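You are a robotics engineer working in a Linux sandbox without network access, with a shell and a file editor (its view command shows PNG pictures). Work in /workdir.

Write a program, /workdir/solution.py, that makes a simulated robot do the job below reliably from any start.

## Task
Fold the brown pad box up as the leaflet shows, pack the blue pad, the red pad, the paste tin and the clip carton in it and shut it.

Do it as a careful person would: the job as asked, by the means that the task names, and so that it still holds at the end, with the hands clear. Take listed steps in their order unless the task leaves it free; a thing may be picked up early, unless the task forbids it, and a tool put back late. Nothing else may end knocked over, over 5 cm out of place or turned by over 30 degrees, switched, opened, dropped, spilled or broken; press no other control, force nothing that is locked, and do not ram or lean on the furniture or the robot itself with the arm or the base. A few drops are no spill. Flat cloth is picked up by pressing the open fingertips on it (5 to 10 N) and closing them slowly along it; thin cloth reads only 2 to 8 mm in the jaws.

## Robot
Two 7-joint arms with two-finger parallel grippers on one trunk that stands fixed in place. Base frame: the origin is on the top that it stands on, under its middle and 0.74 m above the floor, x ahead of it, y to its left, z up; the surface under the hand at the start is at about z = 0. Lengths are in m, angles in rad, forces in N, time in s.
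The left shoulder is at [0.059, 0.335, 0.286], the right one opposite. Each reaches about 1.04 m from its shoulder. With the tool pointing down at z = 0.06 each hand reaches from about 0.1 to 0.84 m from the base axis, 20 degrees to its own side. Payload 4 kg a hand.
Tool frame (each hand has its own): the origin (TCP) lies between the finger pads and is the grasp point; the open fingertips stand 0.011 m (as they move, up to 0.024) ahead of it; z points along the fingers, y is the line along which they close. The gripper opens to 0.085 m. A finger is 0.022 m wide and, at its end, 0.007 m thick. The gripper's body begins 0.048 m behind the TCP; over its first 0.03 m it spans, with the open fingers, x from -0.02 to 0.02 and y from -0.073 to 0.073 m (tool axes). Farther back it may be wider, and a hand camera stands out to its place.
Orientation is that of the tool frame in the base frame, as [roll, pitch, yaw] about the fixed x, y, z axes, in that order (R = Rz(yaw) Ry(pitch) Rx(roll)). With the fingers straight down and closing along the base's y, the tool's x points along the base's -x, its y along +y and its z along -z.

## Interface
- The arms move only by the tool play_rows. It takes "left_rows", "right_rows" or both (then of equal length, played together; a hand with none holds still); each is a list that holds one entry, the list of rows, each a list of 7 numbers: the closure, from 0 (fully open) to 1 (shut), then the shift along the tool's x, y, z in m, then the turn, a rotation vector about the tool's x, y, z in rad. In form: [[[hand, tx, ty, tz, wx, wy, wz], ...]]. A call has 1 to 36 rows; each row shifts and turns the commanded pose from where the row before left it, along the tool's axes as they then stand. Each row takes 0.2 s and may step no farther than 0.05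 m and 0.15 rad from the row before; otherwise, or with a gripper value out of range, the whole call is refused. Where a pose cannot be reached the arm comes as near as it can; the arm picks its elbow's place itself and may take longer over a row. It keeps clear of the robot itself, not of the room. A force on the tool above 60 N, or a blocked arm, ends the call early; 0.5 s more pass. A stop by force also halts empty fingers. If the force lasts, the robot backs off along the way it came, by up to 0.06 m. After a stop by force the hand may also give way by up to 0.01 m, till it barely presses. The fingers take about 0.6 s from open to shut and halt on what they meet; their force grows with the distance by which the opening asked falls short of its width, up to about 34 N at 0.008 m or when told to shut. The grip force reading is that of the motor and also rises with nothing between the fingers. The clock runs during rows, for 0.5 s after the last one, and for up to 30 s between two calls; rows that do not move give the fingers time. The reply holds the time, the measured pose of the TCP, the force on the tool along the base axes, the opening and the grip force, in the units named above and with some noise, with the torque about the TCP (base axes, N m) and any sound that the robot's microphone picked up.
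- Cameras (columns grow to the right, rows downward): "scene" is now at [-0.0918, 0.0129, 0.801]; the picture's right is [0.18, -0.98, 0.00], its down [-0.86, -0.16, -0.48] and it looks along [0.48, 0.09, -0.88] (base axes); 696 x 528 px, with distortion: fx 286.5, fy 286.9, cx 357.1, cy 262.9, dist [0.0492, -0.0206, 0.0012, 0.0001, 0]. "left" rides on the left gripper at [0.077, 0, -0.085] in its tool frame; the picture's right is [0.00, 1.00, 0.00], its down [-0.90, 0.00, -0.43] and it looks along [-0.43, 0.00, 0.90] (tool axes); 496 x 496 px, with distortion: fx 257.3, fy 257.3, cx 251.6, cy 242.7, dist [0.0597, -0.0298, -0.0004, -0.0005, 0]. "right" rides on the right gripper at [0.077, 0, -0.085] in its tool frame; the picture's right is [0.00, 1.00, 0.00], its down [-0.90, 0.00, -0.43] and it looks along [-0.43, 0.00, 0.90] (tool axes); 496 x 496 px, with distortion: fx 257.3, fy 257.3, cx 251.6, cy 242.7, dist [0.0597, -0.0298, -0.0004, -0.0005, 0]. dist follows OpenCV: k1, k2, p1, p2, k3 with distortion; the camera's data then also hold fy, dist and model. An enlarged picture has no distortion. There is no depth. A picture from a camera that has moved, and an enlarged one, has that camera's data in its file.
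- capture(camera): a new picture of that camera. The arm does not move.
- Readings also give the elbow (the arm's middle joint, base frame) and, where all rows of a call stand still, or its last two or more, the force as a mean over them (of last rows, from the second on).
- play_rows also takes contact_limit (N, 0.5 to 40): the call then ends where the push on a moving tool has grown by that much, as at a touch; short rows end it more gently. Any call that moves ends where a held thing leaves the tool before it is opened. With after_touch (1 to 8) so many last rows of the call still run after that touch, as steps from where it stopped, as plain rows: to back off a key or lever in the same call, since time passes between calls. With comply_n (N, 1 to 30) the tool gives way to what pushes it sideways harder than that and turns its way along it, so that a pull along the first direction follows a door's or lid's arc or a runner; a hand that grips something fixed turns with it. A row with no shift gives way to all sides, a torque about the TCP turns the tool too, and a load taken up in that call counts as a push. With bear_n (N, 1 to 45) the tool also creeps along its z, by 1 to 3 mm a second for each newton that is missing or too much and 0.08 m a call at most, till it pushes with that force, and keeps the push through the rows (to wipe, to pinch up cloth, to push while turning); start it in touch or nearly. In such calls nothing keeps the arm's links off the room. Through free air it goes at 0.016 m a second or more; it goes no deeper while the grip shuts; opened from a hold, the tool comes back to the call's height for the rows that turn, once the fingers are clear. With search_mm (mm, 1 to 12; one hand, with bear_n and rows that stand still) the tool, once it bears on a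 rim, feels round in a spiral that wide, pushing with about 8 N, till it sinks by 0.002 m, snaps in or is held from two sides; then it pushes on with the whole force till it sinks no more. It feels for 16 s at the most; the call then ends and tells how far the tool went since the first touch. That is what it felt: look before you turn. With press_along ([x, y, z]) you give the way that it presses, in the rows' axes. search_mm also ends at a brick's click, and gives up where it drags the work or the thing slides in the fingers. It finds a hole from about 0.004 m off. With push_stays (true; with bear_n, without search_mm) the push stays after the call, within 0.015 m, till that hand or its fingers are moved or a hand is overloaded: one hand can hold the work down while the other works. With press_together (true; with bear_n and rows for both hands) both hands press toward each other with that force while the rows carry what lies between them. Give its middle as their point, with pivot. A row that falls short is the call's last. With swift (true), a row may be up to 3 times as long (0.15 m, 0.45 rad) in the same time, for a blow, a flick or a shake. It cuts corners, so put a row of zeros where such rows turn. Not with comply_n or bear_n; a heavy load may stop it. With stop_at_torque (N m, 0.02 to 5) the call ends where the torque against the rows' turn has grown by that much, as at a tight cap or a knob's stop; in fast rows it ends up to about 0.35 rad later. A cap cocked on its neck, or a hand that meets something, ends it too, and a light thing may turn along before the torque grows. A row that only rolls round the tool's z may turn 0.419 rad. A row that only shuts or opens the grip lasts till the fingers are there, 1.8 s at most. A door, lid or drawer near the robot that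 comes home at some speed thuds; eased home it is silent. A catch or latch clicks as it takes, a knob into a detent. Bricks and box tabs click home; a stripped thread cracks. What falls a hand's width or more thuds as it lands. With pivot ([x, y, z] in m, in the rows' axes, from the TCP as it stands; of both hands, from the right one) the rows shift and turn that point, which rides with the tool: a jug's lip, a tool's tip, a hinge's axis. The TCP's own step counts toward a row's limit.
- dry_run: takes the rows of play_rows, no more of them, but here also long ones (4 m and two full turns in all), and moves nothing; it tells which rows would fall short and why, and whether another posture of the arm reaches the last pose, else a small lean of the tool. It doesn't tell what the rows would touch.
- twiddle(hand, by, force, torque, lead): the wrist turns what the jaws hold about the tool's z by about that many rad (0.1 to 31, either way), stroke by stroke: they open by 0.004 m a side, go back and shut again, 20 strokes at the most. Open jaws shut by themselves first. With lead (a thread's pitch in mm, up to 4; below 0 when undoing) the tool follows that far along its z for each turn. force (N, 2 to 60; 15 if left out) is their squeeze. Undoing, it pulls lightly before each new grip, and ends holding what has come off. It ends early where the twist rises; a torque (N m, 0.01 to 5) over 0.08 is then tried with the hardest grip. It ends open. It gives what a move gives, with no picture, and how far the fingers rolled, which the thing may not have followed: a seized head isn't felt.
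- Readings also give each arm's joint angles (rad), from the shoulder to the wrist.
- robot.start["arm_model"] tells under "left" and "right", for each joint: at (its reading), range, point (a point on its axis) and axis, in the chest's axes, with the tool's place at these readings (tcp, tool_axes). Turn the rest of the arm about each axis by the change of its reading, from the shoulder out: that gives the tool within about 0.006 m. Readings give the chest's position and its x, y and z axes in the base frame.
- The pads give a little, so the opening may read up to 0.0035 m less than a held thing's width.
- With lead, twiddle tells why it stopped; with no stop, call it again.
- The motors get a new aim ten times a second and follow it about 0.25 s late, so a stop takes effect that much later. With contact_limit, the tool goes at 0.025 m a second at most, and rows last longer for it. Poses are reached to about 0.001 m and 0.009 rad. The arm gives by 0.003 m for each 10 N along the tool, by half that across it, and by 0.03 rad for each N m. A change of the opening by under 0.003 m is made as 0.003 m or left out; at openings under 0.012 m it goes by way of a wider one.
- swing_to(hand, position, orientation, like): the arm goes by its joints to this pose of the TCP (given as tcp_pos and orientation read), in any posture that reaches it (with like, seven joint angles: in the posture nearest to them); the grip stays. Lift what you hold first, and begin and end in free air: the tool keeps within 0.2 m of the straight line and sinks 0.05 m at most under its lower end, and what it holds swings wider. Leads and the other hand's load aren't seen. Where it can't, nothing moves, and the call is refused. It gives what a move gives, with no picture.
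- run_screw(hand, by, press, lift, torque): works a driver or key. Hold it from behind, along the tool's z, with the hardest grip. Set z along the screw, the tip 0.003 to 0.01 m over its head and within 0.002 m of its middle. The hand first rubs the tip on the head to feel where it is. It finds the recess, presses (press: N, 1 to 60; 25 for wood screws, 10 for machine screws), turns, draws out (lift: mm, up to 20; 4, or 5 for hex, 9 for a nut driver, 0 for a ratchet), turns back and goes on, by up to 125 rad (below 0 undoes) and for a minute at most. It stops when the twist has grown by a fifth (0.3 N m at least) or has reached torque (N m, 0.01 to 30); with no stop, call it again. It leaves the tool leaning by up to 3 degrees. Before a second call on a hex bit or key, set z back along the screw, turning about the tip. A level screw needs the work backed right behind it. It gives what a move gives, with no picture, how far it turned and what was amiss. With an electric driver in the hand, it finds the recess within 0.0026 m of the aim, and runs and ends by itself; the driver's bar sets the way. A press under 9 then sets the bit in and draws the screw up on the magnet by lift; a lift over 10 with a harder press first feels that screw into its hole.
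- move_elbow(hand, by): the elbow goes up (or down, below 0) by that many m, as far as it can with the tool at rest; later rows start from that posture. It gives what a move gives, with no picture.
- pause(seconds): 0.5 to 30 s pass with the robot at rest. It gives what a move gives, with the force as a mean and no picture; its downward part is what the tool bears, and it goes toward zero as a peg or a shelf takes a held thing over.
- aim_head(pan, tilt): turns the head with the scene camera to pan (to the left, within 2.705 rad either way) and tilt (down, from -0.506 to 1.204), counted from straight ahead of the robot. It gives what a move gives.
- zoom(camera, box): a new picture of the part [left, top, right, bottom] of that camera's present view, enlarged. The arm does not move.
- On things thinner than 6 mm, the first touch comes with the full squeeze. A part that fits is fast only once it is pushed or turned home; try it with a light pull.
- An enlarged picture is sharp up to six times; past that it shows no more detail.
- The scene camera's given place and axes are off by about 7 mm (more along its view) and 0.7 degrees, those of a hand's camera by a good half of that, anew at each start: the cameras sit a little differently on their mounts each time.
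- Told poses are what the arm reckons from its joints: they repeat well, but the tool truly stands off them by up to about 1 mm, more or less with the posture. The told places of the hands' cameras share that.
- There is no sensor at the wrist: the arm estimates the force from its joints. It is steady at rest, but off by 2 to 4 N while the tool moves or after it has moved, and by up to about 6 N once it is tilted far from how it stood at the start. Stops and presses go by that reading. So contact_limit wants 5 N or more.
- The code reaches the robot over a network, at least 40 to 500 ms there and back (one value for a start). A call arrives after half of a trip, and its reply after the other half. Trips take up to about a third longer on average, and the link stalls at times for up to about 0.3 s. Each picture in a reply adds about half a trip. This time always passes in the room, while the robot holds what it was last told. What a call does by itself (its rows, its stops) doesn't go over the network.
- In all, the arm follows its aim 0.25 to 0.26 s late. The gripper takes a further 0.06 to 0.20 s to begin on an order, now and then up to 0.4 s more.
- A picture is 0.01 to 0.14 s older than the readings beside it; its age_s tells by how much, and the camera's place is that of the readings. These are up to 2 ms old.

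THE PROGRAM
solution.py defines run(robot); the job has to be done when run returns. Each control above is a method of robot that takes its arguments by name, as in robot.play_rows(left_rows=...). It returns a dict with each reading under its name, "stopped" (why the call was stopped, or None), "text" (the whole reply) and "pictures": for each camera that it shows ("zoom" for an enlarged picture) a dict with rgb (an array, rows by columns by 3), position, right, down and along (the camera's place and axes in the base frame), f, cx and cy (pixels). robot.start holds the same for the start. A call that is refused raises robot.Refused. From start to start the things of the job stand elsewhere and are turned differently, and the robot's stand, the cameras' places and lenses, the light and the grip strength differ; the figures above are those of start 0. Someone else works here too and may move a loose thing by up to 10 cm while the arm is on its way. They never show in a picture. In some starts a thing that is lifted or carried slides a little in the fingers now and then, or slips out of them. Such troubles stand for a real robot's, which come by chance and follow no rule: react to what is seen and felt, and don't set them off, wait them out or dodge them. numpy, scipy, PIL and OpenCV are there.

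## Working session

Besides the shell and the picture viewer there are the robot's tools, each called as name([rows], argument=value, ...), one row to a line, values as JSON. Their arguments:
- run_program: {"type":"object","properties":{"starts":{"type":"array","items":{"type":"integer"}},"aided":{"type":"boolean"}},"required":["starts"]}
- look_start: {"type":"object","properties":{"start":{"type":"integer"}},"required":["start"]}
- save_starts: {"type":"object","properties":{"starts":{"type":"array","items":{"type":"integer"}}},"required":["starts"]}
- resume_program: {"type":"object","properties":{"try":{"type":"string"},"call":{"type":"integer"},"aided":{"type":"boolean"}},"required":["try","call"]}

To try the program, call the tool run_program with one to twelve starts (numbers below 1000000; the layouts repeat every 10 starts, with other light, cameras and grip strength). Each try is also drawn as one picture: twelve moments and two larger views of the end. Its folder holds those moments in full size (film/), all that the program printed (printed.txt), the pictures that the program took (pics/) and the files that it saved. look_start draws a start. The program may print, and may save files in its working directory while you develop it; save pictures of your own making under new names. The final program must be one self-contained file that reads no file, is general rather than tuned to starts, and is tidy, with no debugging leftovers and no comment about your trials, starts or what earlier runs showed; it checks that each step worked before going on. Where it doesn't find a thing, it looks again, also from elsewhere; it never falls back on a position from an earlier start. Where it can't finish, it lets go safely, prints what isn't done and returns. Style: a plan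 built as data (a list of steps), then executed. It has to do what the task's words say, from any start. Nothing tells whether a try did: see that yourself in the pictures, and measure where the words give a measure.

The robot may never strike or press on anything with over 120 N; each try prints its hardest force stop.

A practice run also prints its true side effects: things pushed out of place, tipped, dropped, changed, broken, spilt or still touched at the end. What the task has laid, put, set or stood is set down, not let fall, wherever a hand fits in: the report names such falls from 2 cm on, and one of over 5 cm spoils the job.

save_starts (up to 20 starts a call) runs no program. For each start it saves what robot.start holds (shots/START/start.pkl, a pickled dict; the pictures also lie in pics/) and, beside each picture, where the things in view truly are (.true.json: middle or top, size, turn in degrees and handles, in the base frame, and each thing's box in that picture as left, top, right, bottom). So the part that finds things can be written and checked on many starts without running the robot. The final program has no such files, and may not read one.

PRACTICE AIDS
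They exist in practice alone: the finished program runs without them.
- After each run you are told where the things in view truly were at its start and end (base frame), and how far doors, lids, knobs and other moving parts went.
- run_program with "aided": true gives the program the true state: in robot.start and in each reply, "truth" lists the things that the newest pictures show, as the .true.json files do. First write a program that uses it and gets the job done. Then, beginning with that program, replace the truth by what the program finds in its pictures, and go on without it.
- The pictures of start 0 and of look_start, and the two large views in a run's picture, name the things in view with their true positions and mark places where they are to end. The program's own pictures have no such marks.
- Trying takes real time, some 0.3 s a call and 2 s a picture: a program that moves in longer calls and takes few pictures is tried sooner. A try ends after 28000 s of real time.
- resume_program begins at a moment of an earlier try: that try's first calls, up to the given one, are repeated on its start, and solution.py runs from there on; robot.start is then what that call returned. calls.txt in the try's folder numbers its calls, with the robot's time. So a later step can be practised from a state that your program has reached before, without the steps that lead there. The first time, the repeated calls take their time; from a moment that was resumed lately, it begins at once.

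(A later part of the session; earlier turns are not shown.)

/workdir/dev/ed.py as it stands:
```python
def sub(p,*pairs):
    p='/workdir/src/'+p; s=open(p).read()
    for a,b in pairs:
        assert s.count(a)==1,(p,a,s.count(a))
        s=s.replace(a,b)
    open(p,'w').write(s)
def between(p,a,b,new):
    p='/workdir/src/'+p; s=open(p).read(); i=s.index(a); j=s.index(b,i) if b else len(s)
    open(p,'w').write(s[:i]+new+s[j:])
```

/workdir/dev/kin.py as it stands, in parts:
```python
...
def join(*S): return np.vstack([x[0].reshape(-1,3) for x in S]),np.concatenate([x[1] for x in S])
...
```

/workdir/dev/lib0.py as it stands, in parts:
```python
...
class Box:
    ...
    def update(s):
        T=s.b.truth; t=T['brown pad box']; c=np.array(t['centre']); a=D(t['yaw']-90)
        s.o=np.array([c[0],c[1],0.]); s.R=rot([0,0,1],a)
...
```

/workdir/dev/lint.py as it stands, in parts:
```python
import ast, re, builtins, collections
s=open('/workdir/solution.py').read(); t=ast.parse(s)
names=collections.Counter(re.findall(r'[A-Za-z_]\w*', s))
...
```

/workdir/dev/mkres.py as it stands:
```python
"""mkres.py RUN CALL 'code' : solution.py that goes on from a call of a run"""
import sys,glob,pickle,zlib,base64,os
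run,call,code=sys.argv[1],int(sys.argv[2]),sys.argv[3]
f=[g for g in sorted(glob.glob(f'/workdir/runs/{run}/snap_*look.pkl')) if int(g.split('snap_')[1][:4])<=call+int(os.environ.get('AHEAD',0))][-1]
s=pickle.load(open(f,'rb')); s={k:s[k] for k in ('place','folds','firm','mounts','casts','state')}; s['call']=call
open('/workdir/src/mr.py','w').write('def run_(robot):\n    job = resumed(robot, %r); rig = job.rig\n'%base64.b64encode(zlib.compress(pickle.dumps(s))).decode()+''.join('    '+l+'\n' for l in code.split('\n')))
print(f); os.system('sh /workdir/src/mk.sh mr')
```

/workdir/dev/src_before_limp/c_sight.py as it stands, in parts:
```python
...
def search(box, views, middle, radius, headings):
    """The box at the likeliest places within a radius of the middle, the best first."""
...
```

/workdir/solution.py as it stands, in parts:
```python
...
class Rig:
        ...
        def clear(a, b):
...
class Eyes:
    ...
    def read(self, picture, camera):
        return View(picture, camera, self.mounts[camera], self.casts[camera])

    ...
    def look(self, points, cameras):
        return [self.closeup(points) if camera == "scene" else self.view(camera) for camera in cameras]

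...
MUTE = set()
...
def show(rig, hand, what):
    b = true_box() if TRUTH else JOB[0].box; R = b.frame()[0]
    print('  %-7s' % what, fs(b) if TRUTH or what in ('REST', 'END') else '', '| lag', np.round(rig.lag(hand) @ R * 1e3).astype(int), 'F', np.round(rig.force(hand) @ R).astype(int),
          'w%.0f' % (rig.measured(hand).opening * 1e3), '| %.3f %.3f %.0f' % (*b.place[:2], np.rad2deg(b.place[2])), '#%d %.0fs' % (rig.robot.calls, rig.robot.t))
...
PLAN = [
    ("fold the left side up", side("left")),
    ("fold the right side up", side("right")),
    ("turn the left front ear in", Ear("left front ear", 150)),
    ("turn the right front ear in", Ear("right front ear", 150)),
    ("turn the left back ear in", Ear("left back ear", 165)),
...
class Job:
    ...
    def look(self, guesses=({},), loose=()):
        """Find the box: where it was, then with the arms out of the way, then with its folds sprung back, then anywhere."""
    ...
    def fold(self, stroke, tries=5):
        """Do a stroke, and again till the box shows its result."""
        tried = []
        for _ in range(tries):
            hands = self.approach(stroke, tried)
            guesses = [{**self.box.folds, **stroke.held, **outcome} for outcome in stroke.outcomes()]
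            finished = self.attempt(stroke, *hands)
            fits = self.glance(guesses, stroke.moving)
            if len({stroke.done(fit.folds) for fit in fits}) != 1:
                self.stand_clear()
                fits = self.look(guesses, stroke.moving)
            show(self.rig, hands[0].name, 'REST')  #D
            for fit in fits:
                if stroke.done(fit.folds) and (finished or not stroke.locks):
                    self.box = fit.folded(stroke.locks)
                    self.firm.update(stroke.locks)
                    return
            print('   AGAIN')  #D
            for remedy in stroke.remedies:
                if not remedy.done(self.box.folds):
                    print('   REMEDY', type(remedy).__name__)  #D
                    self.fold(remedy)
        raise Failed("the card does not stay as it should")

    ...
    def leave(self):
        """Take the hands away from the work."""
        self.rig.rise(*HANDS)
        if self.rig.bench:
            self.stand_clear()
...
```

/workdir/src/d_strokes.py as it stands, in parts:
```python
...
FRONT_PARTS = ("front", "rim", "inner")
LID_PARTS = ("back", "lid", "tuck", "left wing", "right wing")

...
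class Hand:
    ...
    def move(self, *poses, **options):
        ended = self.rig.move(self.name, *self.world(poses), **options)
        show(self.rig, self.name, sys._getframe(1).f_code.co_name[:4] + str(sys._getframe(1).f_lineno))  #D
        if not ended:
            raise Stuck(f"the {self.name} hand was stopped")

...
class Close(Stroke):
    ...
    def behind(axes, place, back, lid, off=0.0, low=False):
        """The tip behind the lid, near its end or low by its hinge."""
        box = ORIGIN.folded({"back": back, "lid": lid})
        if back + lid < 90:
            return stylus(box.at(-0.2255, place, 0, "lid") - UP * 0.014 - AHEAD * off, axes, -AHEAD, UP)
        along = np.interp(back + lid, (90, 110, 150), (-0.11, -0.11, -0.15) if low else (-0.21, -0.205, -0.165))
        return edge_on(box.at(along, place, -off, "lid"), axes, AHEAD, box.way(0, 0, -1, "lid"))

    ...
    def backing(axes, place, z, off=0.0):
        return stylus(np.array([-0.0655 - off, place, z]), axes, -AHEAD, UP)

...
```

resume_program(try="069_start200", call=630, aided=true)

```text
start 200: the program ran to its end; ended at 1249 s after 153 calls; force stops 0; side effects: none; picture: runs/083_start200/film.png
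truly, at the start (base frame, m): brown pad box middle [0.308, -0.007, 0.002], turned 77.0 degrees; blue pad middle [0.428, 0.268, 0.021], turned 95.0 degrees; brown pad box inside top [0.307, -0.006, 0.003], turned 77.0 degrees; red pad middle [0.351, 0.264, 0.021], turned 90.0 degrees; paste tin middle [0.272, 0.261, 0.023], turned 101.0 degrees; clip carton middle [0.197, 0.257, 0.023], turned 97.0 degrees; brown pad box front wall middle [0.392, -0.026, 0.002], turned to -0.0 degrees (shut 90.0, open 0.0); brown pad box wall top middle [0.416, -0.032, 0.002], turned to -0.0 degrees (shut 90.0, open 0.0); brown pad box inner wall middle [0.44, -0.038, 0.002], turned to -0.0 degrees (shut 90.0, open 0.0); brown pad box right front ear middle [0.426, 0.11, 0.002], turned to -0.0 degrees (shut 90.0, open 0.0); brown pad box right side middle [0.341, 0.13, 0.002], turned to 0.0 degrees (shut 90.0, open 0.0); brown pad box back wall middle [0.225, 0.013, 0.002], turned to -0.0 degrees (shut 90.0, open 0.0); brown pad box left front ear middle [0.362, -0.164, 0.002], turned to -0.0 degrees (shut 90.0, open 0.0); brown pad box left side middle [0.276, -0.143, 0.002], turned to 0.0 degrees (shut 90.0, open 0.0); brown pad box right back ear middle [0.258, 0.15, 0.002], turned to 0.0 degrees (shut 90.0, open 0.0); brown pad box left back ear middle [0.193, -0.124, 0.002], turned to 0.0 degrees (shut 90.0, open 0.0)
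truly, at the end (base frame, m): brown pad box middle [0.385, -0.16, 0.002], turned 45.0 degrees; blue pad middle [0.327, -0.176, 0.012], turned 45.0 degrees; brown pad box inside top [0.383, -0.159, 0.003], turned 45.0 degrees; red pad middle [0.397, -0.099, 0.012], turned 42.0 degrees; paste tin middle [0.441, -0.14, 0.014], turned 101.0 degrees; clip carton middle [0.379, -0.2, 0.014], turned 45.0 degrees; brown pad box wall top middle [0.428, -0.204, 0.045], turned to 80.9 degrees (shut 90.0, open 0.0); brown pad box left back ear middle [0.272, -0.182, 0.024], turned to 81.1 degrees (shut 90.0, open 0.0); brown pad box front wall middle [0.43, -0.206, 0.023], turned to 89.4 degrees (shut 90.0, open 0.0); brown pad box back wall middle [0.324, -0.1, 0.004], turned to 6.8 degrees (shut 90.0, open 0.0); brown pad box inner wall middle [0.425, -0.201, 0.025], turned to 98.0 degrees (shut 90.0, open 0.0); brown pad box left front ear middle [0.362, -0.269, 0.024], turned to 89.6 degrees (shut 90.0, open 0.0); brown pad box left side middle [0.3, -0.245, 0.023], turned to 88.5 degrees (shut 90.0, open 0.0); brown pad box lid middle [0.269, -0.045, 0.024], turned to 10.1 degrees (shut 90.0, open 0.0); brown pad box right back ear middle [0.407, -0.048, 0.023], turned to 82.7 degrees (shut 90.0, open 0.0); brown pad box left lid wing middle [0.191, -0.125, 0.04], turned to 96.2 degrees (shut 90.0, open 0.0)
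truly, parts that move: brown pad box front wall turns from 90 (shut) to 0 (open) degrees: -0 at the start, -0 to 89.4 on the way, 89.4 at the end; brown pad box wall top turns from 90 (shut) to 0 (open) degrees: -0 at the start, -0 to 80.9 on the way, 80.9 at the end; brown pad box inner wall turns from 90 (shut) to 0 (open) degrees: -0 at the start, -0 to 98.1 on the way, 98 at the end; brown pad box right front ear turns from 90 (shut) to 0 (open) degrees: -0 at the start, -0 to 89.5 on the way, 89.5 at the end; brown pad box right side turns from 90 (shut) to 0 (open) degrees: 0 at the start, 0 to 89.2 on the way, 89 at the end; brown pad box back wall turns from 90 (shut) to 0 (open) degrees: -0 at the start, -0.1 to 90.6 on the way, 6.8 at the end; brown pad box left front ear turns from 90 (shut) to 0 (open) degrees: -0 at the start, -0 to 89.6 on the way, 89.6 at the end; brown pad box left side turns from 90 (shut) to 0 (open) degrees: 0 at the start, 0 to 88.7 on the way, 88.5 at the end
90 lbe83 rbe81 lW97 rW98 | lag [ 0 -1  1] F [-3 -4  0] w3 | 0.384 -0.160 -45 #707 1176s
  work1599 F89 R81 I98 B66 L4 T47 lS89 rS89 lfe90 rfe90 lbe87 rbe87 lW97 rW98 | lag [-2 -2  0] F [-5 -3 -1] w3 | 0.385 -0.161 -46 #708 1179s
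  work1600 F89 R81 I98 B38 L7 T47 lS89 rS89 lfe90 rfe90 lbe84 rbe84 lW97 rW98 | lag [ 1 -1 -1] F [ 0 -2 -3] w3 | 0.385 -0.161 -46 #709 1180s
   SEE 0.74 err [-0.9  0.7  0.2] moved 0.005 | [15, 15, 44, 104, 94] 318 #715
  REST    F89 R81 I98 B17 L12 T47 lS89 rS88 lfe90 rfe90 lbe83 rbe81 lW97 rW96 | lag [-1 -1  0] F [ 0 -1 -1] w41 | 0.386 -0.161 -45 #715 1184s
  costs ['1.8', '1.9', '2.0']
   left z[ 0.17  0.25 -0.95] x[-1.   0.  -0.2] -0.025 c0.8 right z[-0.5   0.22 -0.84] x[0.  1.  0.3] -0.025 c1.0
  sett1792 F89 R81 I98 B17 L12 T47 lS89 rS88 lfe90 rfe90 lbe83 rbe81 lW97 rW96 | lag [1 0 0] F [ 3  1 -1] w0 | 0.385 -0.161 -45 #730 1225s
   SEE 0.74 err [-1.5  1.9 -0. ] moved 0.002 #732
  brin1803 F89 R81 I98 B17 L12 T47 lS89 rS89 lfe90 rfe90 lbe83 rbe81 lW97 rW96 | lag [0 0 0] F [1 1 0] w0 | 0.385 -0.161 -45 #733 1228s
  brin1804 F89 R81 I98 B61 L56 T47 lS89 rS88 lfe90 rfe90 lbe83 rbe87 lW97 rW96 | lag [0 0 0] F [-2  3  2] w0 | 0.385 -0.161 -45 #734 1233s
  brin1808 F89 R81 I98 B7 L10 T47 lS89 rS88 lfe90 rfe90 lbe83 rbe81 lW97 rW96 | lag [0 1 0] F [ 0  1 -1] w0 | 0.385 -0.160 -45 #735 1236s
  brin1809 F89 R81 I98 B7 L10 T47 lS89 rS88 lfe90 rfe90 lbe83 rbe81 lW97 rW96 | lag [0 1 0] F [-1  2 -1] w0 | 0.385 -0.160 -45 #736 1238s
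  brin1810 F89 R81 I98 B7 L10 T47 lS89 rS88 lfe90 rfe90 lbe83 rbe81 lW97 rW96 | lag [0 0 0] F [0 1 0] w0 | 0.385 -0.160 -45 #737 1240s
  stan1862 F89 R81 I98 B7 L10 T47 lS89 rS88 lfe90 rfe90 lbe83 rbe81 lW97 rW96 | lag [0 0 0] F [0 1 0] w0 | 0.385 -0.160 -45 #738 1241s
  brin1813 F89 R81 I98 B7 L10 T47 lS89 rS88 lfe90 rfe90 lbe83 rbe81 lW97 rW96 | lag [0 0 0] F [0 3 0] w0 | 0.385 -0.160 -45 #739 1243s
  the lid does not stand ready to be tucked in
   SEE 0.69 err [0.9 0.1 0. ] moved 0.002 | [8, 11, 41, 104, 95] 320 | [5, 12, 43, 107, 99] 330 #747
  REST    F89 R81 I98 B7 L10 T47 lS89 rS88 lfe90 rfe90 lbe83 rbe81 lW97 rW96 | lag [ 0  0 -1] F [1 2 0] w0 | 0.385 -0.160 -45 #747 1248s
   AGAIN
Traceback (most recent call last):
  File "solution.py", line 2745, in run_
    job.fold(s); job.leave(); job.look(); MUTE.clear(); show(job.rig,'left','END')
    ~~~~~~~~^^^
  File "solution.py", line 2676, in fold
    raise Failed("the card does not stay as it should")
<run_path>.Failed: the card does not stay as it should
```

```bash
cd /workdir/dev; cat > /tmp/e2.py <<'EOF'
from ed import *
between('d_strokes.py',"        hand.move(*[self.behind(*rear, a, lid, np.interp(a - back","        self.limp = True",
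"""        drawing = [self.behind(*rear, a, lid, np.interp(a - back, (0, 15), (0.01, 0))) for a in np.linspace(back, 90, 13)]
        if low:
            # With the lid leaning on the hand, the tip goes down and pushes the wall itself upright.
            hand.move(*drawing[:-2], step=0.02)  #D
            hand.move(*[self.backing(*rear, z, off) for z, off in ((0.11, 0.045), (0.07, 0.045))], step=0.01)  #D
            hand.move(*[self.backing(*rear, z, off) for z, off in ((0.02, 0.045),)], step=0.01)  #D
            hand.move(*[self.backing(*rear, z, off) for z, off in ((0.02, 0.02), (0.028, -0.002))], step=0.01)  #D
            hand.move(self.backing(*rear, 0.05), step=0.01)  #D
        else:
            hand.move(*drawing, *[self.behind(*rear, 90, a) for a in np.linspace(lid, 30, 6)[1:]], step=0.02)
""")
EOF
PYTHONPATH=. python3 /tmp/e2.py; sed -n '/def bring_over/,/def tuck_in/p' ../src/d_strokes.py; cat > /tmp/mk2.sh <<'EOF'
cd /workdir/dev; python3 mkres.py 070_start200 594 "SABOTAGE[:] = [0]; sys.short = 1; job.step = s = PLAN[17][1]; job.look(); job.place = job.box.place; MUTE.update(('front','rim','inner','left side','right side','left front ear','right front ear','left wing','right wing'))
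job.fold(s, 2); job.leave(); job.look(); MUTE.clear(); show(job.rig,'left','END')" >/dev/null; cd ..; sed -i 's/^    def fold(self, stroke):/    def fold(self, stroke, tries=5):/' solution.py; python3 - <<'EOG'
s=open('/workdir/solution.py').read()
s=s.replace("""        tried = []
        for _ in range(5):
            hands = self.approach""","""        tried = []
        for _ in range(tries):
            hands = self.approach""")
open('/workdir/solution.py','w').write(s)
EOG
EOF
sh /tmp/mk2.sh
```

```text
    def bring_over(self, hand, helper, tuck):
        """Bring the lid ajar over the tray, with the helper on its tuck and the hand behind the back wall."""
        rear, low = (hand.axes, hand.place), self.limp
        # The tip starts low, so that it draws the lid up: the least push toward the hinge would buckle it.
        back, lid = max(hand.job.box.folds["back"] - 6, 10), hand.job.box.folds["lid"]
        hand.move(hand.keys[1], self.behind(*rear, back, lid, 0.032), step=0.02)
        drawing = [self.behind(*rear, a, lid, np.interp(a - back, (0, 15), (0.01, 0))) for a in np.linspace(back, 90, 13)]
        if low:
            # With the lid leaning on the hand, the tip goes down and pushes the wall itself upright.
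            hand.move(*drawing[:-2], step=0.02)  #D
            hand.move(*[self.backing(*rear, z, off) for z, off in ((0.11, 0.045), (0.07, 0.045))], step=0.01)  #D
            hand.move(*[self.backing(*rear, z, off) for z, off in ((0.02, 0.045),)], step=0.01)  #D
            hand.move(*[self.backing(*rear, z, off) for z, off in ((0.02, 0.02), (0.028, -0.002))], step=0.01)  #D
            hand.move(self.backing(*rear, 0.05), step=0.01)  #D
        else:
            hand.move(*drawing, *[self.behind(*rear, 90, a) for a in np.linspace(lid, 30, 6)[1:]], step=0.02)
        self.limp = True
        Tuck.stand_off(helper)
        hand.move(*[self.behind(*rear, 90, a, low=low) for a in np.linspace(30, self.ajar, 10)])
        hand.job.glance([{}, {"back": 90, "lid": self.ajar}], least=0.45)
        if hand.job.box.folds["back"] < 75 or hand.job.box.folds["lid"] > self.ajar + 15:
            raise Stuck("the lid does not stand ready to be tucked in")
        Tuck.take_over(helper, self.ajar, tuck)
        hand.move(self.behind(*rear, 90, self.ajar, 0.008, low), self.backing(*rear, 0.08, 0.015),
                  self.backing(*rear, 0.028, 0.015), step=0.02)

    def tuck_in(self, hand, helper):
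```

resume_program(try="069_start200", call=630, aided=true)

```text
start 200: the program ran to its end; ended at 1348 s after 210 calls; force stops 0; side effects: none; picture: runs/084_start200/film.png
truly, at the start (base frame, m): brown pad box middle [0.308, -0.007, 0.002], turned 77.0 degrees; blue pad middle [0.428, 0.268, 0.021], turned 95.0 degrees; brown pad box inside top [0.307, -0.006, 0.003], turned 77.0 degrees; red pad middle [0.351, 0.264, 0.021], turned 90.0 degrees; paste tin middle [0.272, 0.261, 0.023], turned 101.0 degrees; clip carton middle [0.197, 0.257, 0.023], turned 97.0 degrees; brown pad box front wall middle [0.392, -0.026, 0.002], turned to -0.0 degrees (shut 90.0, open 0.0); brown pad box wall top middle [0.416, -0.032, 0.002], turned to -0.0 degrees (shut 90.0, open 0.0); brown pad box inner wall middle [0.44, -0.038, 0.002], turned to -0.0 degrees (shut 90.0, open 0.0); brown pad box right front ear middle [0.426, 0.11, 0.002], turned to -0.0 degrees (shut 90.0, open 0.0); brown pad box right side middle [0.341, 0.13, 0.002], turned to 0.0 degrees (shut 90.0, open 0.0); brown pad box back wall middle [0.225, 0.013, 0.002], turned to -0.0 degrees (shut 90.0, open 0.0); brown pad box left front ear middle [0.362, -0.164, 0.002], turned to -0.0 degrees (shut 90.0, open 0.0); brown pad box left side middle [0.276, -0.143, 0.002], turned to 0.0 degrees (shut 90.0, open 0.0); brown pad box right back ear middle [0.258, 0.15, 0.002], turned to 0.0 degrees (shut 90.0, open 0.0); brown pad box left back ear middle [0.193, -0.124, 0.002], turned to 0.0 degrees (shut 90.0, open 0.0)
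truly, at the end (base frame, m): brown pad box middle [0.377, -0.15, 0.002], turned 46.0 degrees; blue pad middle [0.32, -0.167, 0.012], turned 46.0 degrees; red pad middle [0.392, -0.092, 0.012], turned 39.0 degrees; clip carton middle [0.372, -0.19, 0.014], turned 46.0 degrees; brown pad box lid flap middle [0.22, 0.004, 0.07], turned to 46.9 degrees (shut 90.0, open 0.0); brown pad box lid middle [0.262, -0.038, 0.031], turned to 14.4 degrees (shut 90.0, open 0.0); brown pad box left lid wing middle [0.186, -0.121, 0.047], turned to 95.7 degrees (shut 90.0, open 0.0); brown pad box right lid wing middle [0.344, 0.04, 0.047], turned to 96.5 degrees (shut 90.0, open 0.0); brown pad box back wall middle [0.316, -0.091, 0.005], turned to 8.6 degrees (shut 90.0, open 0.0); brown pad box left back ear middle [0.265, -0.173, 0.023], turned to 81.0 degrees (shut 90.0, open 0.0); brown pad box right back ear middle [0.398, -0.038, 0.023], turned to 82.7 degrees (shut 90.0, open 0.0); brown pad box left side middle [0.294, -0.236, 0.023], turned to 88.6 degrees (shut 90.0, open 0.0); brown pad box right side middle [0.461, -0.065, 0.023], turned to 89.6 degrees (shut 90.0, open 0.0); brown pad box wall top middle [0.421, -0.193, 0.045], turned to 81.3 degrees (shut 90.0, open 0.0); brown pad box inner wall middle [0.418, -0.191, 0.025], turned to 97.6 degrees (shut 90.0, open 0.0); brown pad box front wall middle [0.423, -0.196, 0.023], turned to 89.4 degrees (shut 90.0, open 0.0)
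truly, parts that move: brown pad box front wall turns from 90 (shut) to 0 (open) degrees: -0 at the start, -0 to 90.6 on the way, 89.4 at the end; brown pad box wall top turns from 90 (shut) to 0 (open) degrees: -0 at the start, -0 to 81.3 on the way, 81.3 at the end; brown pad box inner wall turns from 90 (shut) to 0 (open) degrees: -0 at the start, -0 to 98.1 on the way, 97.6 at the end; brown pad box right front ear turns from 90 (shut) to 0 (open) degrees: -0 at the start, -0 to 89.5 on the way, 89.5 at the end; brown pad box right side turns from 90 (shut) to 0 (open) degrees: 0 at the start, 0 to 89.6 on the way, 89.6 at the end; brown pad box back wall turns from 90 (shut) to 0 (open) degrees: -0 at the start, -0.1 to 90.6 on the way, 8.6 at the end; brown pad box left front ear turns from 90 (shut) to 0 (open) degrees: -0 at the start, -0 to 90.9 on the way, 89.5 at the end; brown pad box left side turns from 90 (shut) to 0 (open) degrees: 0 at the start, 0 to 88.7 on the way, 88.6 at the end
0.385 -0.161 -46 #731 1228s
  brin1803 B17 L12 T47 lbe83 rbe81 | lag [ 0  1 -1] F [-1  1  0] w0 | 0.385 -0.161 -46 #734 1231s
  brin1807 B49 L42 T47 lbe83 rbe85 | lag [ 0  0 -1] F [-2  1  0] w0 | 0.385 -0.161 -46 #735 1234s
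  brin1808 B40 L39 T47 lbe83 rbe84 | lag [ 0  1 -1] F [0 2 0] w0 | 0.385 -0.161 -46 #736 1236s
  brin1809 B9 L75 T85 lbe83 rbe81 | lag [0 0 1] F [-1  3  5] w0 | 0.385 -0.161 -46 #737 1238s
  brin1810 B19 L91 T47 lbe83 rbe99 | lag [-15   0   0] F [-29   1  13] w0 | 0.397 -0.173 -46 #738 1240s
  brin1811 B60 L66 T47 lbe83 rbe99 | lag [-3  0  0] F [-4  1  4] w0 | 0.388 -0.165 -44 #739 1241s
  stan1865 B60 L66 T47 lbe83 rbe99 | lag [0 0 0] F [ 0 -1  0] w0 | 0.389 -0.165 -44 #740 1242s
  brin1816 B67 L64 T47 lbe83 rbe88 | lag [-1 -1  2] F [-5  2  4] w0 | 0.407 -0.173 -39 #741 1245s
   SEE 0.43 err [-22.3   2.8   3. ] moved 0.040 #744
  the lid does not stand ready to be tucked in
   SEE 0.55 err [-6.7 -2.5  1.9] moved 0.049 | [69, 48, 56, 111, 87] 87 #749
  REST    B52 L66 T47 lbe83 rbe86 | lag [0 0 0] F [0 2 0] w0 | 0.407 -0.173 -39 #749 1250s
   AGAIN
   REMEDY Reopen
  costs ['1.2', '1.4', '1.4']
   right z[-0.5  -0.22 -0.84] x[ 0.   1.  -0.3] 0.03 c1.2
   SEE 0.47 err [-4.6 -2.1  2.9] moved 0.008 #761
   SEE 0.47 err [-4.6 -2.1  2.9] moved 0.007 #764
   SEE 0.54 err [-0.6 -2.1  0.7] moved 0.009 #771
   SEE 0.77 err [0.3 0.1 0.2] moved 0.012 | [23, 45, 56, 83, 84, -8, 99] 418 #777
slide [ 0.407 -0.173  5.615] -> [ 0.376 -0.149  5.497] [('right', (-0.03, 0.119, 0.03))]
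  perf1962 B23 L45 T47 lbe83 rbe81 | lag [0 0 0] F [ 0 -1  1] w30 | 0.407 -0.173 -39 #784 1322s
  perf1964 B23 L45 T47 lbe83 rbe81 | lag [0 0 0] F [2 0 0] w3 | 0.377 -0.151 -44 #786 1326s
  costs ['0.7', '0.7', '0.7']
   right z[-0.5   0.   -0.87] x[-0. -1.  0.] 0 c0.7
  perf1733 B23 L45 T47 lbe83 rbe81 | lag [ 0  0 -1] F [-1  0  1] w0 | 0.377 -0.151 -45 #798 1336s
  perf1734 B2 L10 T47 lbe83 rbe81 | lag [0 0 0] F [ 0 -1  0] w0 | 0.377 -0.150 -45 #800 1346s
   SEE 0.76 err [0.1 1.6 0.5] moved 0.002 | [11, 12, 47, 90, 100] 258 | [11, 12, 47, 101, 96] 280 #804
  REST    B9 L14 T47 lbe83 rbe81 | lag [0 0 0] F [0 0 0] w0 | 0.377 -0.150 -45 #804 1348s
Traceback (most recent call last):
  File "solution.py", line 2748, in run_
    job.fold(s, 2); job.leave(); job.look(); MUTE.clear(); show(job.rig,'left','END')
    ~~~~~~~~^^^^^^
  File "solution.py", line 2679, in fold
    raise Failed("the card does not stay as it should")
<run_path>.Failed: the card does not stay as it should
```

```bash
cd /workdir/dev; cat > /tmp/e2.py <<'EOF'
from ed import *
between('d_strokes.py',"        if low:\n            # With the lid","        self.limp = True",
"""        if low:
            # A tip that works its way outward on the lid draws the wall along by friction.
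            drawing[-2:] = self.backing(*rear, 0.11, 0.045), self.backing(*rear, 0.085, 0.045)
        hand.move(*drawing, step=0.02)  #D
        hand.move(*[self.behind(*rear, 90, a, low=low) for a in np.linspace(lid, 30, 6)[1:2]], step=0.02)  #D
        hand.move(*[self.behind(*rear, 90, a, low=low) for a in np.linspace(lid, 30, 6)[2:]], step=0.02)  #D
""")
sub('d_strokes.py',("(-0.11, -0.11, -0.15) if low","(-0.165, -0.168, -0.185) if low"))
EOF
PYTHONPATH=. python3 /tmp/e2.py; sh /tmp/mk2.sh
```

```text
(no output)
```

resume_program(try="069_start200", call=630, aided=true)

```text
start 200: the program ran to its end; ended at 1434 s after 233 calls; force stops 1, the hardest at 70 N; side effects: none; picture: runs/085_start200/film.png
truly, at the start (base frame, m): brown pad box middle [0.308, -0.007, 0.002], turned 77.0 degrees; blue pad middle [0.428, 0.268, 0.021], turned 95.0 degrees; brown pad box inside top [0.307, -0.006, 0.003], turned 77.0 degrees; red pad middle [0.351, 0.264, 0.021], turned 90.0 degrees; paste tin middle [0.272, 0.261, 0.023], turned 101.0 degrees; clip carton middle [0.197, 0.257, 0.023], turned 97.0 degrees; brown pad box front wall middle [0.392, -0.026, 0.002], turned to -0.0 degrees (shut 90.0, open 0.0); brown pad box wall top middle [0.416, -0.032, 0.002], turned to -0.0 degrees (shut 90.0, open 0.0); brown pad box inner wall middle [0.44, -0.038, 0.002], turned to -0.0 degrees (shut 90.0, open 0.0); brown pad box right front ear middle [0.426, 0.11, 0.002], turned to -0.0 degrees (shut 90.0, open 0.0); brown pad box right side middle [0.341, 0.13, 0.002], turned to 0.0 degrees (shut 90.0, open 0.0); brown pad box back wall middle [0.225, 0.013, 0.002], turned to -0.0 degrees (shut 90.0, open 0.0); brown pad box left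 front ear middle [0.362, -0.164, 0.002], turned to -0.0 degrees (shut 90.0, open 0.0); brown pad box left side middle [0.276, -0.143, 0.002], turned to 0.0 degrees (shut 90.0, open 0.0); brown pad box right back ear middle [0.258, 0.15, 0.002], turned to 0.0 degrees (shut 90.0, open 0.0); brown pad box left back ear middle [0.193, -0.124, 0.002], turned to 0.0 degrees (shut 90.0, open 0.0)
truly, at the end (base frame, m): brown pad box middle [0.222, 0.013, 0.002], turned 45.0 degrees; blue pad middle [0.165, -0.003, 0.012], turned 45.0 degrees; brown pad box inside top [0.221, 0.015, 0.003], turned 45.0 degrees; red pad middle [0.235, 0.075, 0.012], turned 41.0 degrees; paste tin middle [0.279, 0.033, 0.014], turned 101.0 degrees; clip carton middle [0.216, -0.026, 0.014], turned 45.0 degrees; brown pad box right lid wing middle [0.253, 0.143, 0.094], turned to 95.1 degrees (shut 90.0, open 0.0); brown pad box lid flap middle [0.175, 0.061, 0.161], turned to 50.9 degrees (shut 90.0, open 0.0); brown pad box right side middle [0.307, 0.097, 0.023], turned to 89.0 degrees (shut 90.0, open 0.0); brown pad box lid middle [0.161, 0.075, 0.093], turned to 46.1 degrees (shut 90.0, open 0.0); brown pad box right back ear middle [0.246, 0.125, 0.023], turned to 85.7 degrees (shut 90.0, open 0.0); brown pad box wall top middle [0.265, -0.03, 0.045], turned to 88.3 degrees (shut 90.0, open 0.0); pad kit board middle [0.312, 0.262, 0.006], turned 93.0 degrees; brown pad box inner wall middle [0.262, -0.027, 0.024], turned to 90.7 degrees (shut 90.0, open 0.0); brown pad box front wall middle [0.267, -0.032, 0.023], turned to 89.3 degrees (shut 90.0, open 0.0); brown pad box back wall middle [0.167, 0.069, 0.018], turned to 49.2 degrees (shut 90.0, open 0.0)
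truly, parts that move: brown pad box front wall turns from 90 (shut) to 0 (open) degrees: -0 at the start, -0 to 89.4 on the way, 89.3 at the end; brown pad box wall top turns from 90 (shut) to 0 (open) degrees: -0 at the start, -0 to 88.3 on the way, 88.3 at the end; brown pad box inner wall turns from 90 (shut) to 0 (open) degrees: -0 at the start, -0 to 98.1 on the way, 90.7 at the end; brown pad box right front ear turns from 90 (shut) to 0 (open) degrees: -0 at the start, -0 to 89.5 on the way, 89.5 at the end; brown pad box right side turns from 90 (shut) to 0 (open) degrees: 0 at the start, 0 to 89.2 on the way, 89 at the end; brown pad box back wall turns from 90 (shut) to 0 (open) degrees: -0 at the start, -0.1 to 90.6 on the way, 49.2 at the end; brown pad box left front ear turns from 90 (shut) to 0 (open) degrees: -0 at the start, -0 to 89.6 on the way, 89.5 at the end; brown pad box left side turns from 90 (shut) to 0 (open) degrees: 0 at the start, 0 to 88.9 on the way, 88.9 at the end
45 #742 1229s
  tuck1823 B91 L61 T63 lbe89 rbe90 | lag [-4 -1  1] F [-6  1  2] w0 | 0.385 -0.160 -45 #743 1231s
  tuck1826 B91 L61 T75 lbe89 rbe90 | lag [1 0 1] F [4 0 2] w0 | 0.385 -0.160 -45 #744 1232s
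  tuck1826 B90 L62 T86 lbe89 rbe90 | lag [2 0 2] F [5 0 3] w0 | 0.385 -0.160 -45 #745 1233s
  tuck1826 B89 L63 T99 lbe89 rbe90 | lag [2 0 2] F [6 0 3] w0 | 0.385 -0.160 -45 #746 1234s
  tuck1826 B88 L68 T100 lbe89 rbe89 | lag [4 0 2] F [ 7 -1  4] w0 | 0.385 -0.160 -45 #747 1235s
  tuck1826 B88 L72 T102 lbe89 rbe89 | lag [4 0 2] F [ 7 -1  3] w0 | 0.385 -0.160 -45 #748 1236s
  tuck1826 B88 L74 T102 lbe89 rbe89 | lag [4 0 2] F [ 7 -2  2] w0 | 0.385 -0.160 -45 #749 1237s
  tuck1829 B85 L78 T90 lbe89 rbe89 | lag [ 0 -1  6] F [-5  2 10] w0 | 0.383 -0.159 -46 #751 1240s
  tuck1832 B90 L73 T95 lbe89 rbe90 | lag [ 3 -1 19] F [-9  3 28] w0 | 0.383 -0.159 -46 #753 1243s
  tuck1833 B86 L78 T90 lbe89 rbe89 | lag [ 1 -1  7] F [-5  2 10] w0 | 0.383 -0.159 -46 #754 1244s
   SEE 0.72 err [1.8 2.8 0.4] moved 0.005 | [85, 79, 71, 67, 96] 229 | [85, 79, 70, 106, 96] 231 #759
  REST    B85 L78 T88 lbe89 rbe89 | lag [ 0 -1  1] F [0 2 0] w0 | 0.383 -0.159 -46 #759 1246s
   AGAIN
   REMEDY Reopen
  costs ['0.6', '0.7', '0.7']
   right z[-0.5   0.   -0.87] x[ 0.  1. -0.] 0 c0.6
  perf1733 B85 L78 T88 lbe89 rbe89 | lag [0 0 0] F [0 0 0] w0 | 0.383 -0.159 -46 #769 1284s
   STOP stopped in row 36 (right hand): the force on the tool passed its limit at 70 N (the readings are from after the stop); the commanded pose is now the measured one
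  perf1734 B87 L88 T31 lbe89 rbe89 | lag [0 0 0] F [-1  4  5] w0 | 0.222 0.013 -45 #770 1292s
  the right hand was stopped
   SEE 0.22 err [ 293.  -108.3   45.6] moved 0.280 | [85, 77, 72, 106, 97] -78 | [75, 27, 70, 107, 108] -100 #774
   SEE 0.21 err [126.2  -0.6   0.5] moved 0.114 | [85, 77, 71, 106, 97] -237 #779
   SEE 0.21 err [126.   -0.6   0.3] moved 0.114 | [86, 78, 71, 106, 97] -255 #782
   SEE 0.24 err [126.6   0.7   0.6] moved 0.114 | [85, 77, 71, 98, 106, 76, 97] -222 #788
   SEE 0.50 err [-151.7  192.   138.9] moved 0.004 | [100, 74, 78, 88, 101, 76, 97] 32 #808
   SEE 0.48 err [-148.1  188.5  138.5] moved 0.007 | [88, 81, 70, 98, 107, 79, 97] 13 | [89, 82, 69, 86, 108, 87, 105] 13 #827
Traceback (most recent call last):
  File "solution.py", line 2664, in fold
    fits = self.look(guesses, stroke.moving)
  File "solution.py", line 2351, in look
    raise Failed("the box is not to be seen")
<run_path>.Failed: the box is not to be seen
```

```bash
cd /workdir; grep -v "THING\|refused\|room\|packed" runs/085_start200/printed.txt | cut -c1-150 | sed -n '42,75p'; ls runs/085_start200/pics | tail -30 | head -12; cat dev/mo.py
```

```text
  foll1462 T95 lbe83 rbe81 | lag [-3  1  1] F [-6  1  5] w0 | 0.382 -0.158 -45 #685 1125s
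  foll1462 T47 lbe83 rbe81 | lag [0 0 0] F [1 3 1] w0 | 0.383 -0.158 -45 #686 1127s
   SEE 0.59 err [-2.   0.2  0.7] moved 0.002 | [100] 113 | [101] 116 #691
  REST    B7 L10 T47 lbe83 rbe81 | lag [0 0 0] F [1 2 1] w0 | 0.383 -0.158 -45 #691 1129s
   REMEDY RaiseBack
  costs ['1.5', '1.5', '1.6']
   right z[ 0.42 -0.13 -0.9 ] x[0.9 0.1 0.4] -1 c0.8 left z[-0.   -0.26 -0.97] x[ 1. -0.  0.] (-0.04, 0) c0.4
   SEE 0.63 err [-1.7  1.9  0.6] moved 0.002 #701
  sett1351 B7 L10 T47 lbe83 rbe81 | lag [ 1 -2  4] F [-2 -1  9] w0 | 0.383 -0.158 -45 #702 1156s
   SEE 0.48 err [-5.7  2.7  1. ] moved 0.005 #707
  work1597 B2 L4 T47 lbe83 rbe81 | lag [1 0 0] F [-1 -1 -1] w46 | 0.384 -0.159 -45 #708 1162s
  work1598 B2 L4 T47 lbe83 rbe81 | lag [ 0 -1  0] F [ 0 -3  0] w3 | 0.384 -0.160 -45 #709 1166s
  work1599 B65 L4 T47 lbe87 rbe87 | lag [-2 -2  0] F [-4 -3 -1] w3 | 0.385 -0.160 -46 #710 1169s
  work1600 B38 L7 T47 lbe84 rbe84 | lag [ 1 -1 -1] F [ 1 -4 -3] w3 | 0.385 -0.161 -46 #711 1170s
   SEE 0.73 err [-1.   0.9  0.2] moved 0.006 | [26, 0, 46, 108, 99] 299 | [26, 0, 48, 105, 98] 315 #717
  REST    B17 L12 T47 lbe83 rbe81 | lag [-1  0  0] F [0 0 0] w41 | 0.386 -0.161 -45 #717 1174s
  costs ['1.7', '1.8', '1.9']
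   left z[ 0.17  0.25 -0.95] x[-1.   0.  -0.2] -0.025 c0.8 right z[-0.5   0.   -0.87] x[ 0.  1. -0.] -0.025 c1.0
  sett1792 B17 L12 T47 lbe83 rbe81 | lag [1 0 0] F [3 0 0] w0 | 0.385 -0.160 -46 #729 1207s
  brin1803 B17 L12 T47 lbe83 rbe81 | lag [0 0 0] F [0 1 0] w0 | 0.385 -0.160 -45 #732 1210s
  brin1808 B38 L44 T47 lbe83 rbe84 | lag [0 0 0] F [0 2 1] w0 | 0.385 -0.160 -45 #733 1214s
  brin1809 B64 L46 T47 lbe83 rbe87 | lag [1 0 0] F [-1  2  2] w0 | 0.385 -0.160 -45 #734 1215s
  brin1810 B75 L50 T47 lbe83 rbe88 | lag [0 0 1] F [-2  2  0] w0 | 0.385 -0.160 -45 #735 1217s
  stan1862 B75 L50 T47 lbe83 rbe88 | lag [0 0 0] F [1 1 0] w0 | 0.385 -0.160 -45 #736 1218s
  brin1813 B91 L59 T47 lbe83 rbe90 | lag [0 0 1] F [-1  1  2] w0 | 0.385 -0.160 -45 #737 1220s
   SEE 0.69 err [2.1 2.1 0.4] moved 0.005 #740
  take1869 B87 L65 T58 lbe83 rbe89 | lag [0 1 1] F [1 0 1] w0 | 0.385 -0.160 -45 #741 1227s
  brin1818 B87 L65 T58 lbe89 rbe89 | lag [0 0 1] F [1 2 1] w0 | 0.385 -0.160 -45 #742 1229s
  tuck1823 B91 L61 T63 lbe89 rbe90 | lag [-4 -1  1] F [-6  1  2] w0 | 0.385 -0.160 -45 #743 1231s
  tuck1826 B91 L61 T75 lbe89 rbe90 | lag [1 0 1] F [4 0 2] w0 | 0.385 -0.160 -45 #744 1232s
  tuck1826 B90 L62 T86 lbe89 rbe90 | lag [2 0 2] F [5 0 3] w0 | 0.385 -0.160 -45 #745 1233s
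  tuck1826 B89 L63 T99 lbe89 rbe90 | lag [2 0 2] F [6 0 3] w0 | 0.385 -0.160 -45 #746 1234s
  tuck1826 B88 L68 T100 lbe89 rbe89 | lag [4 0 2] F [ 7 -1  4] w0 | 0.385 -0.160 -45 #747 1235s
  tuck1826 B88 L72 T102 lbe89 rbe89 | lag [4 0 2] F [ 7 -1  3] w0 | 0.385 -0.160 -45 #748 1236s
892_scene.json
892_scene.png
894_scene.json
894_scene.png
895_left.json
895_left.png
896_right.json
896_right.png
897_zoom.json
897_zoom.png
901_scene.json
901_scene.png
import sys, glob
from PIL import Image, ImageDraw
run=sys.argv[1]; cols=int(sys.argv[2]); S=int(sys.argv[3]); ks=sys.argv[4:]
fs=[glob.glob(f'/workdir/runs/{run}/pics/{int(k):03d}_*.png')[0] for k in ks]
o=Image.new('RGB',(S*cols,S*((len(fs)+cols-1)//cols)))
for n,f in enumerate(fs):
    i=Image.open(f).convert('RGB'); i.thumbnail((S,S)); ImageDraw.Draw(i).text((3,3),f.split('/')[-1],fill=(255,255,0)); o.paste(i,(S*(n%cols),S*(n//cols)))
o.save('/tmp/m.png')
```

```bash
cd /workdir; python3 - <<'EOF'
import glob,re
for f in sorted(glob.glob('runs/0[678]*/printed.txt')):
    t=open(f).read()
    for m in re.finditer(r'(   SEE[^\n]*\n)?  take\d+.*?REST[^\n]*',t,re.S):
        ls=[l for l in m[0].split('\n') if 'lag [' in l]
        g=lambda l,k:(re.search(r' '+k+r'(-?\d+)',l.split('|')[0]) or [0,'0'])[1]
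        if len(ls)<11: continue
        out=['%s/%s/%s'%(g(l,'B'),g(l,'L'),g(l,'T')) for l in ls]
        lag=re.search(r'lag \[([^\]]*)\] F \[([^\]]*)\]',ls[-5])
        e=re.search(r'err \[([^\]]*)\]',m[1] or '')
        print(f.split('/')[1][:3],f.split('/')[1][-3:],out[0],' '.join(out[-8:]),'|',' '.join(lag[1].split()),'|',' '.join(lag[2].split()),'| err',e[1].split()[0] if e else '')
EOF
```

```text
077 200 89/67/40 91/78/32 91/82/32 91/86/30 91/87/17 91/87/16 88/88/27 87/84/28 79/63/29 | -1 0 3 | -2 -1 9 | err 2.3
077 200 83/69/52 89/80/32 91/83/32 91/86/25 91/86/19 91/87/17 88/88/26 87/85/28 78/64/30 | -2 0 3 | -2 0 8 | err 1.2
077 200 78/50/30 78/50/30 78/50/30 77/50/30 77/50/30 91/61/-70 89/81/-48 86/81/-35 74/61/-32 | 0 0 0 | 0 0 0 | err -2.8
078 152 72/45/54 75/43/54 75/43/54 75/43/54 75/43/54 91/32/67 85/78/-61 85/77/-57 76/62/-14 | 1 0 0 | 3 1 1 | err 
078 152 10/30/-9 10/30/-9 10/30/-9 10/30/-9 10/30/-9 10/30/-9 10/30/-9 10/30/-9 10/30/-9 | 1 0 0 | 2 1 0 | err 
078 153 76/36/43 77/35/43 77/35/43 77/35/43 77/35/43 90/74/43 89/86/36 90/76/35 77/62/35 | 66 0 64 | 0 -2 1 | err 
078 153 77/44/35 78/45/35 77/45/35 77/45/35 77/45/35 88/77/35 87/89/32 87/80/33 76/64/33 | 31 0 76 | -1 -2 1 | err 
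078 153 89/48/34 74/47/34 74/47/34 74/47/34 74/47/34 85/77/34 87/88/33 87/77/33 72/63/33 | 65 4 51 | -1 -2 1 | err 
078 153 74/50/34 74/50/34 74/50/34 74/50/34 74/50/34 85/76/34 87/88/34 87/75/34 74/64/34 | 65 2 45 | -2 -4 2 | err 
078 155 83/38/48 81/39/48 81/39/48 81/39/48 81/39/48 91/75/48 90/86/30 90/76/37 76/62/37 | 66 6 41 | -1 1 1 | err 
078 155 76/46/37 74/46/37 74/46/37 74/46/37 74/46/37 87/78/37 87/88/35 87/80/37 76/64/37 | 65 1 23 | -1 0 1 | err 
078 155 75/50/39 77/50/39 77/50/39 77/50/39 77/50/39 86/80/39 87/88/36 87/79/37 76/64/37 | 55 4 -44 | -1 1 1 | err 
078 156 82/66/79 83/69/113 84/70/118 84/70/118 85/70/118 89/39/133 90/51/88 88/52/89 72/50/71 | 3 0 1 | 3 2 3 | err 
078 156 91/59/81 89/63/118 90/61/122 89/44/94 89/43/90 87/46/128 88/56/86 86/58/86 74/50/72 | 0 0 1 | 0 1 2 | err 
078 158 71/36/54 74/36/54 74/36/54 74/36/54 74/36/54 91/28/66 89/71/-61 84/73/-51 75/50/-10 | 0 -1 0 | 1 2 0 | err 
078 158 16/27/-10 16/27/-10 16/27/-10 16/27/-10 16/27/-10 16/27/-10 16/27/-10 16/27/-10 16/27/-10 | -24 -1 -1 | 0 2 0 | err 
080 200 90/61/65 89/63/102 88/68/105 88/72/108 88/74/108 86/81/91 87/91/88 87/91/88 87/91/88 | 3 0 2 | 6 0 2 | err 2.5
081 161 80/66/70 82/67/107 83/70/111 84/74/114 84/74/114 86/81/91 87/92/87 87/92/87 87/92/87 | 2 0 1 | 5 0 2 | err -5.5
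081 162 90/63/58 90/65/97 89/70/102 89/74/105 89/74/105 86/83/91 87/92/87 87/93/87 87/93/87 | 3 0 1 | 6 1 3 | err 
081 163 90/64/55 86/71/91 85/76/92 85/79/92 86/81/92 86/82/91 87/93/86 87/93/86 87/93/86 | 6 0 1 | 10 1 4 | err 0.3
081 164 77/65/79 77/64/117 65/39/58 65/39/58 65/39/58 71/27/61 71/33/58 69/33/58 63/34/58 | 0 0 -1 | 1 1 -2 | err -17.6
081 164 78/65/56 46/55/54 49/52/54 50/50/54 50/50/54 70/28/59 70/33/58 68/33/58 62/34/58 | 0 0 0 | 1 1 -2 | err -3.5
081 165 90/62/56 87/68/94 85/74/96 85/78/96 85/79/96 86/82/91 87/94/85 87/94/85 87/94/85 | 4 0 0 | 6 3 5 | err 2.5
081 166 89/64/60 89/64/99 87/70/99 87/74/100 87/77/100 86/81/91 87/91/88 87/91/88 87/91/88 | 4 0 1 | 8 -1 3 | err 
081 168 84/68/61 84/70/100 84/73/107 85/76/108 85/78/108 86/81/91 87/93/86 87/93/86 87/93/86 | 3 0 0 | 5 -1 2 | err 
082 200 73/64/47 65/37/47 65/37/47 65/37/47 65/37/47 60/36/47 61/39/47 60/37/47 57/37/47 | 0 1 0 | 0 0 0 | err 2.2
082 200 72/64/47 65/38/47 65/38/47 65/38/47 65/38/47 75/29/47 76/36/46 73/34/46 64/36/46 | 0 1 0 | 1 0 0 | err 4.5
082 200 69/64/47 72/43/47 72/43/47 72/43/47 72/43/47 71/25/83 48/52/78 49/52/62 54/40/48 | 0 1 0 | 0 0 -1 | err 2.
085 200 87/65/58 89/63/99 88/68/100 88/72/102 88/74/102 85/78/90 90/73/95 86/78/90 85/78/88 | 4 0 2 | 7 -2 2 | err 2.1
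```

```bash
cd /workdir; python3 - <<'EOF'
import glob,re
for f in sorted(glob.glob('runs/0[678]*/printed.txt')):
    t=open(f).read().split('\n')
    for i,l in enumerate(t):
        if l.startswith('  take'):
            p=[x for x in t[max(i-4,0):i] if 'lag [' in x]
            if p:
                g=lambda l,k:(re.search(r' '+k+r'(-?\d+)',l.split('|')[0]) or [0,'0'])[1]
                print(f.split('/')[1][:3],f.split('/')[1][-3:],'%s/%s/%s'%(g(p[-1],'B'),g(p[-1],'L'),g(p[-1],'T')),'->','%s/%s/%s'%(g(l,'B'),g(l,'L'),g(l,'T')),end=' ; ')
            break
EOF
```

```text
077 200 91/58/31 -> 89/67/40 ; 078 152 91/60/48 -> 90/62/60 ; 078 153 91/59/43 -> 90/63/55 ; 078 155 91/60/45 -> 90/64/57 ; 078 156 91/58/47 -> 89/62/62 ; 078 158 91/59/47 -> 89/63/61 ; 080 200 91/58/51 -> 90/60/64 ; 081 161 91/60/46 -> 90/62/58 ; 081 162 91/59/46 -> 90/63/58 ; 081 163 91/62/46 -> 90/64/55 ; 081 164 91/59/46 -> 90/62/60 ; 081 165 91/61/45 -> 90/62/56 ; 081 166 91/59/46 -> 89/64/60 ; 081 168 91/59/48 -> 90/62/60 ; 082 200 91/58/31 -> 88/68/40 ; 083 200 91/58/31 -> 87/68/40 ; 084 200 91/58/31 -> 89/67/40 ; 085 200 91/58/31 -> 89/67/40 ; 
```

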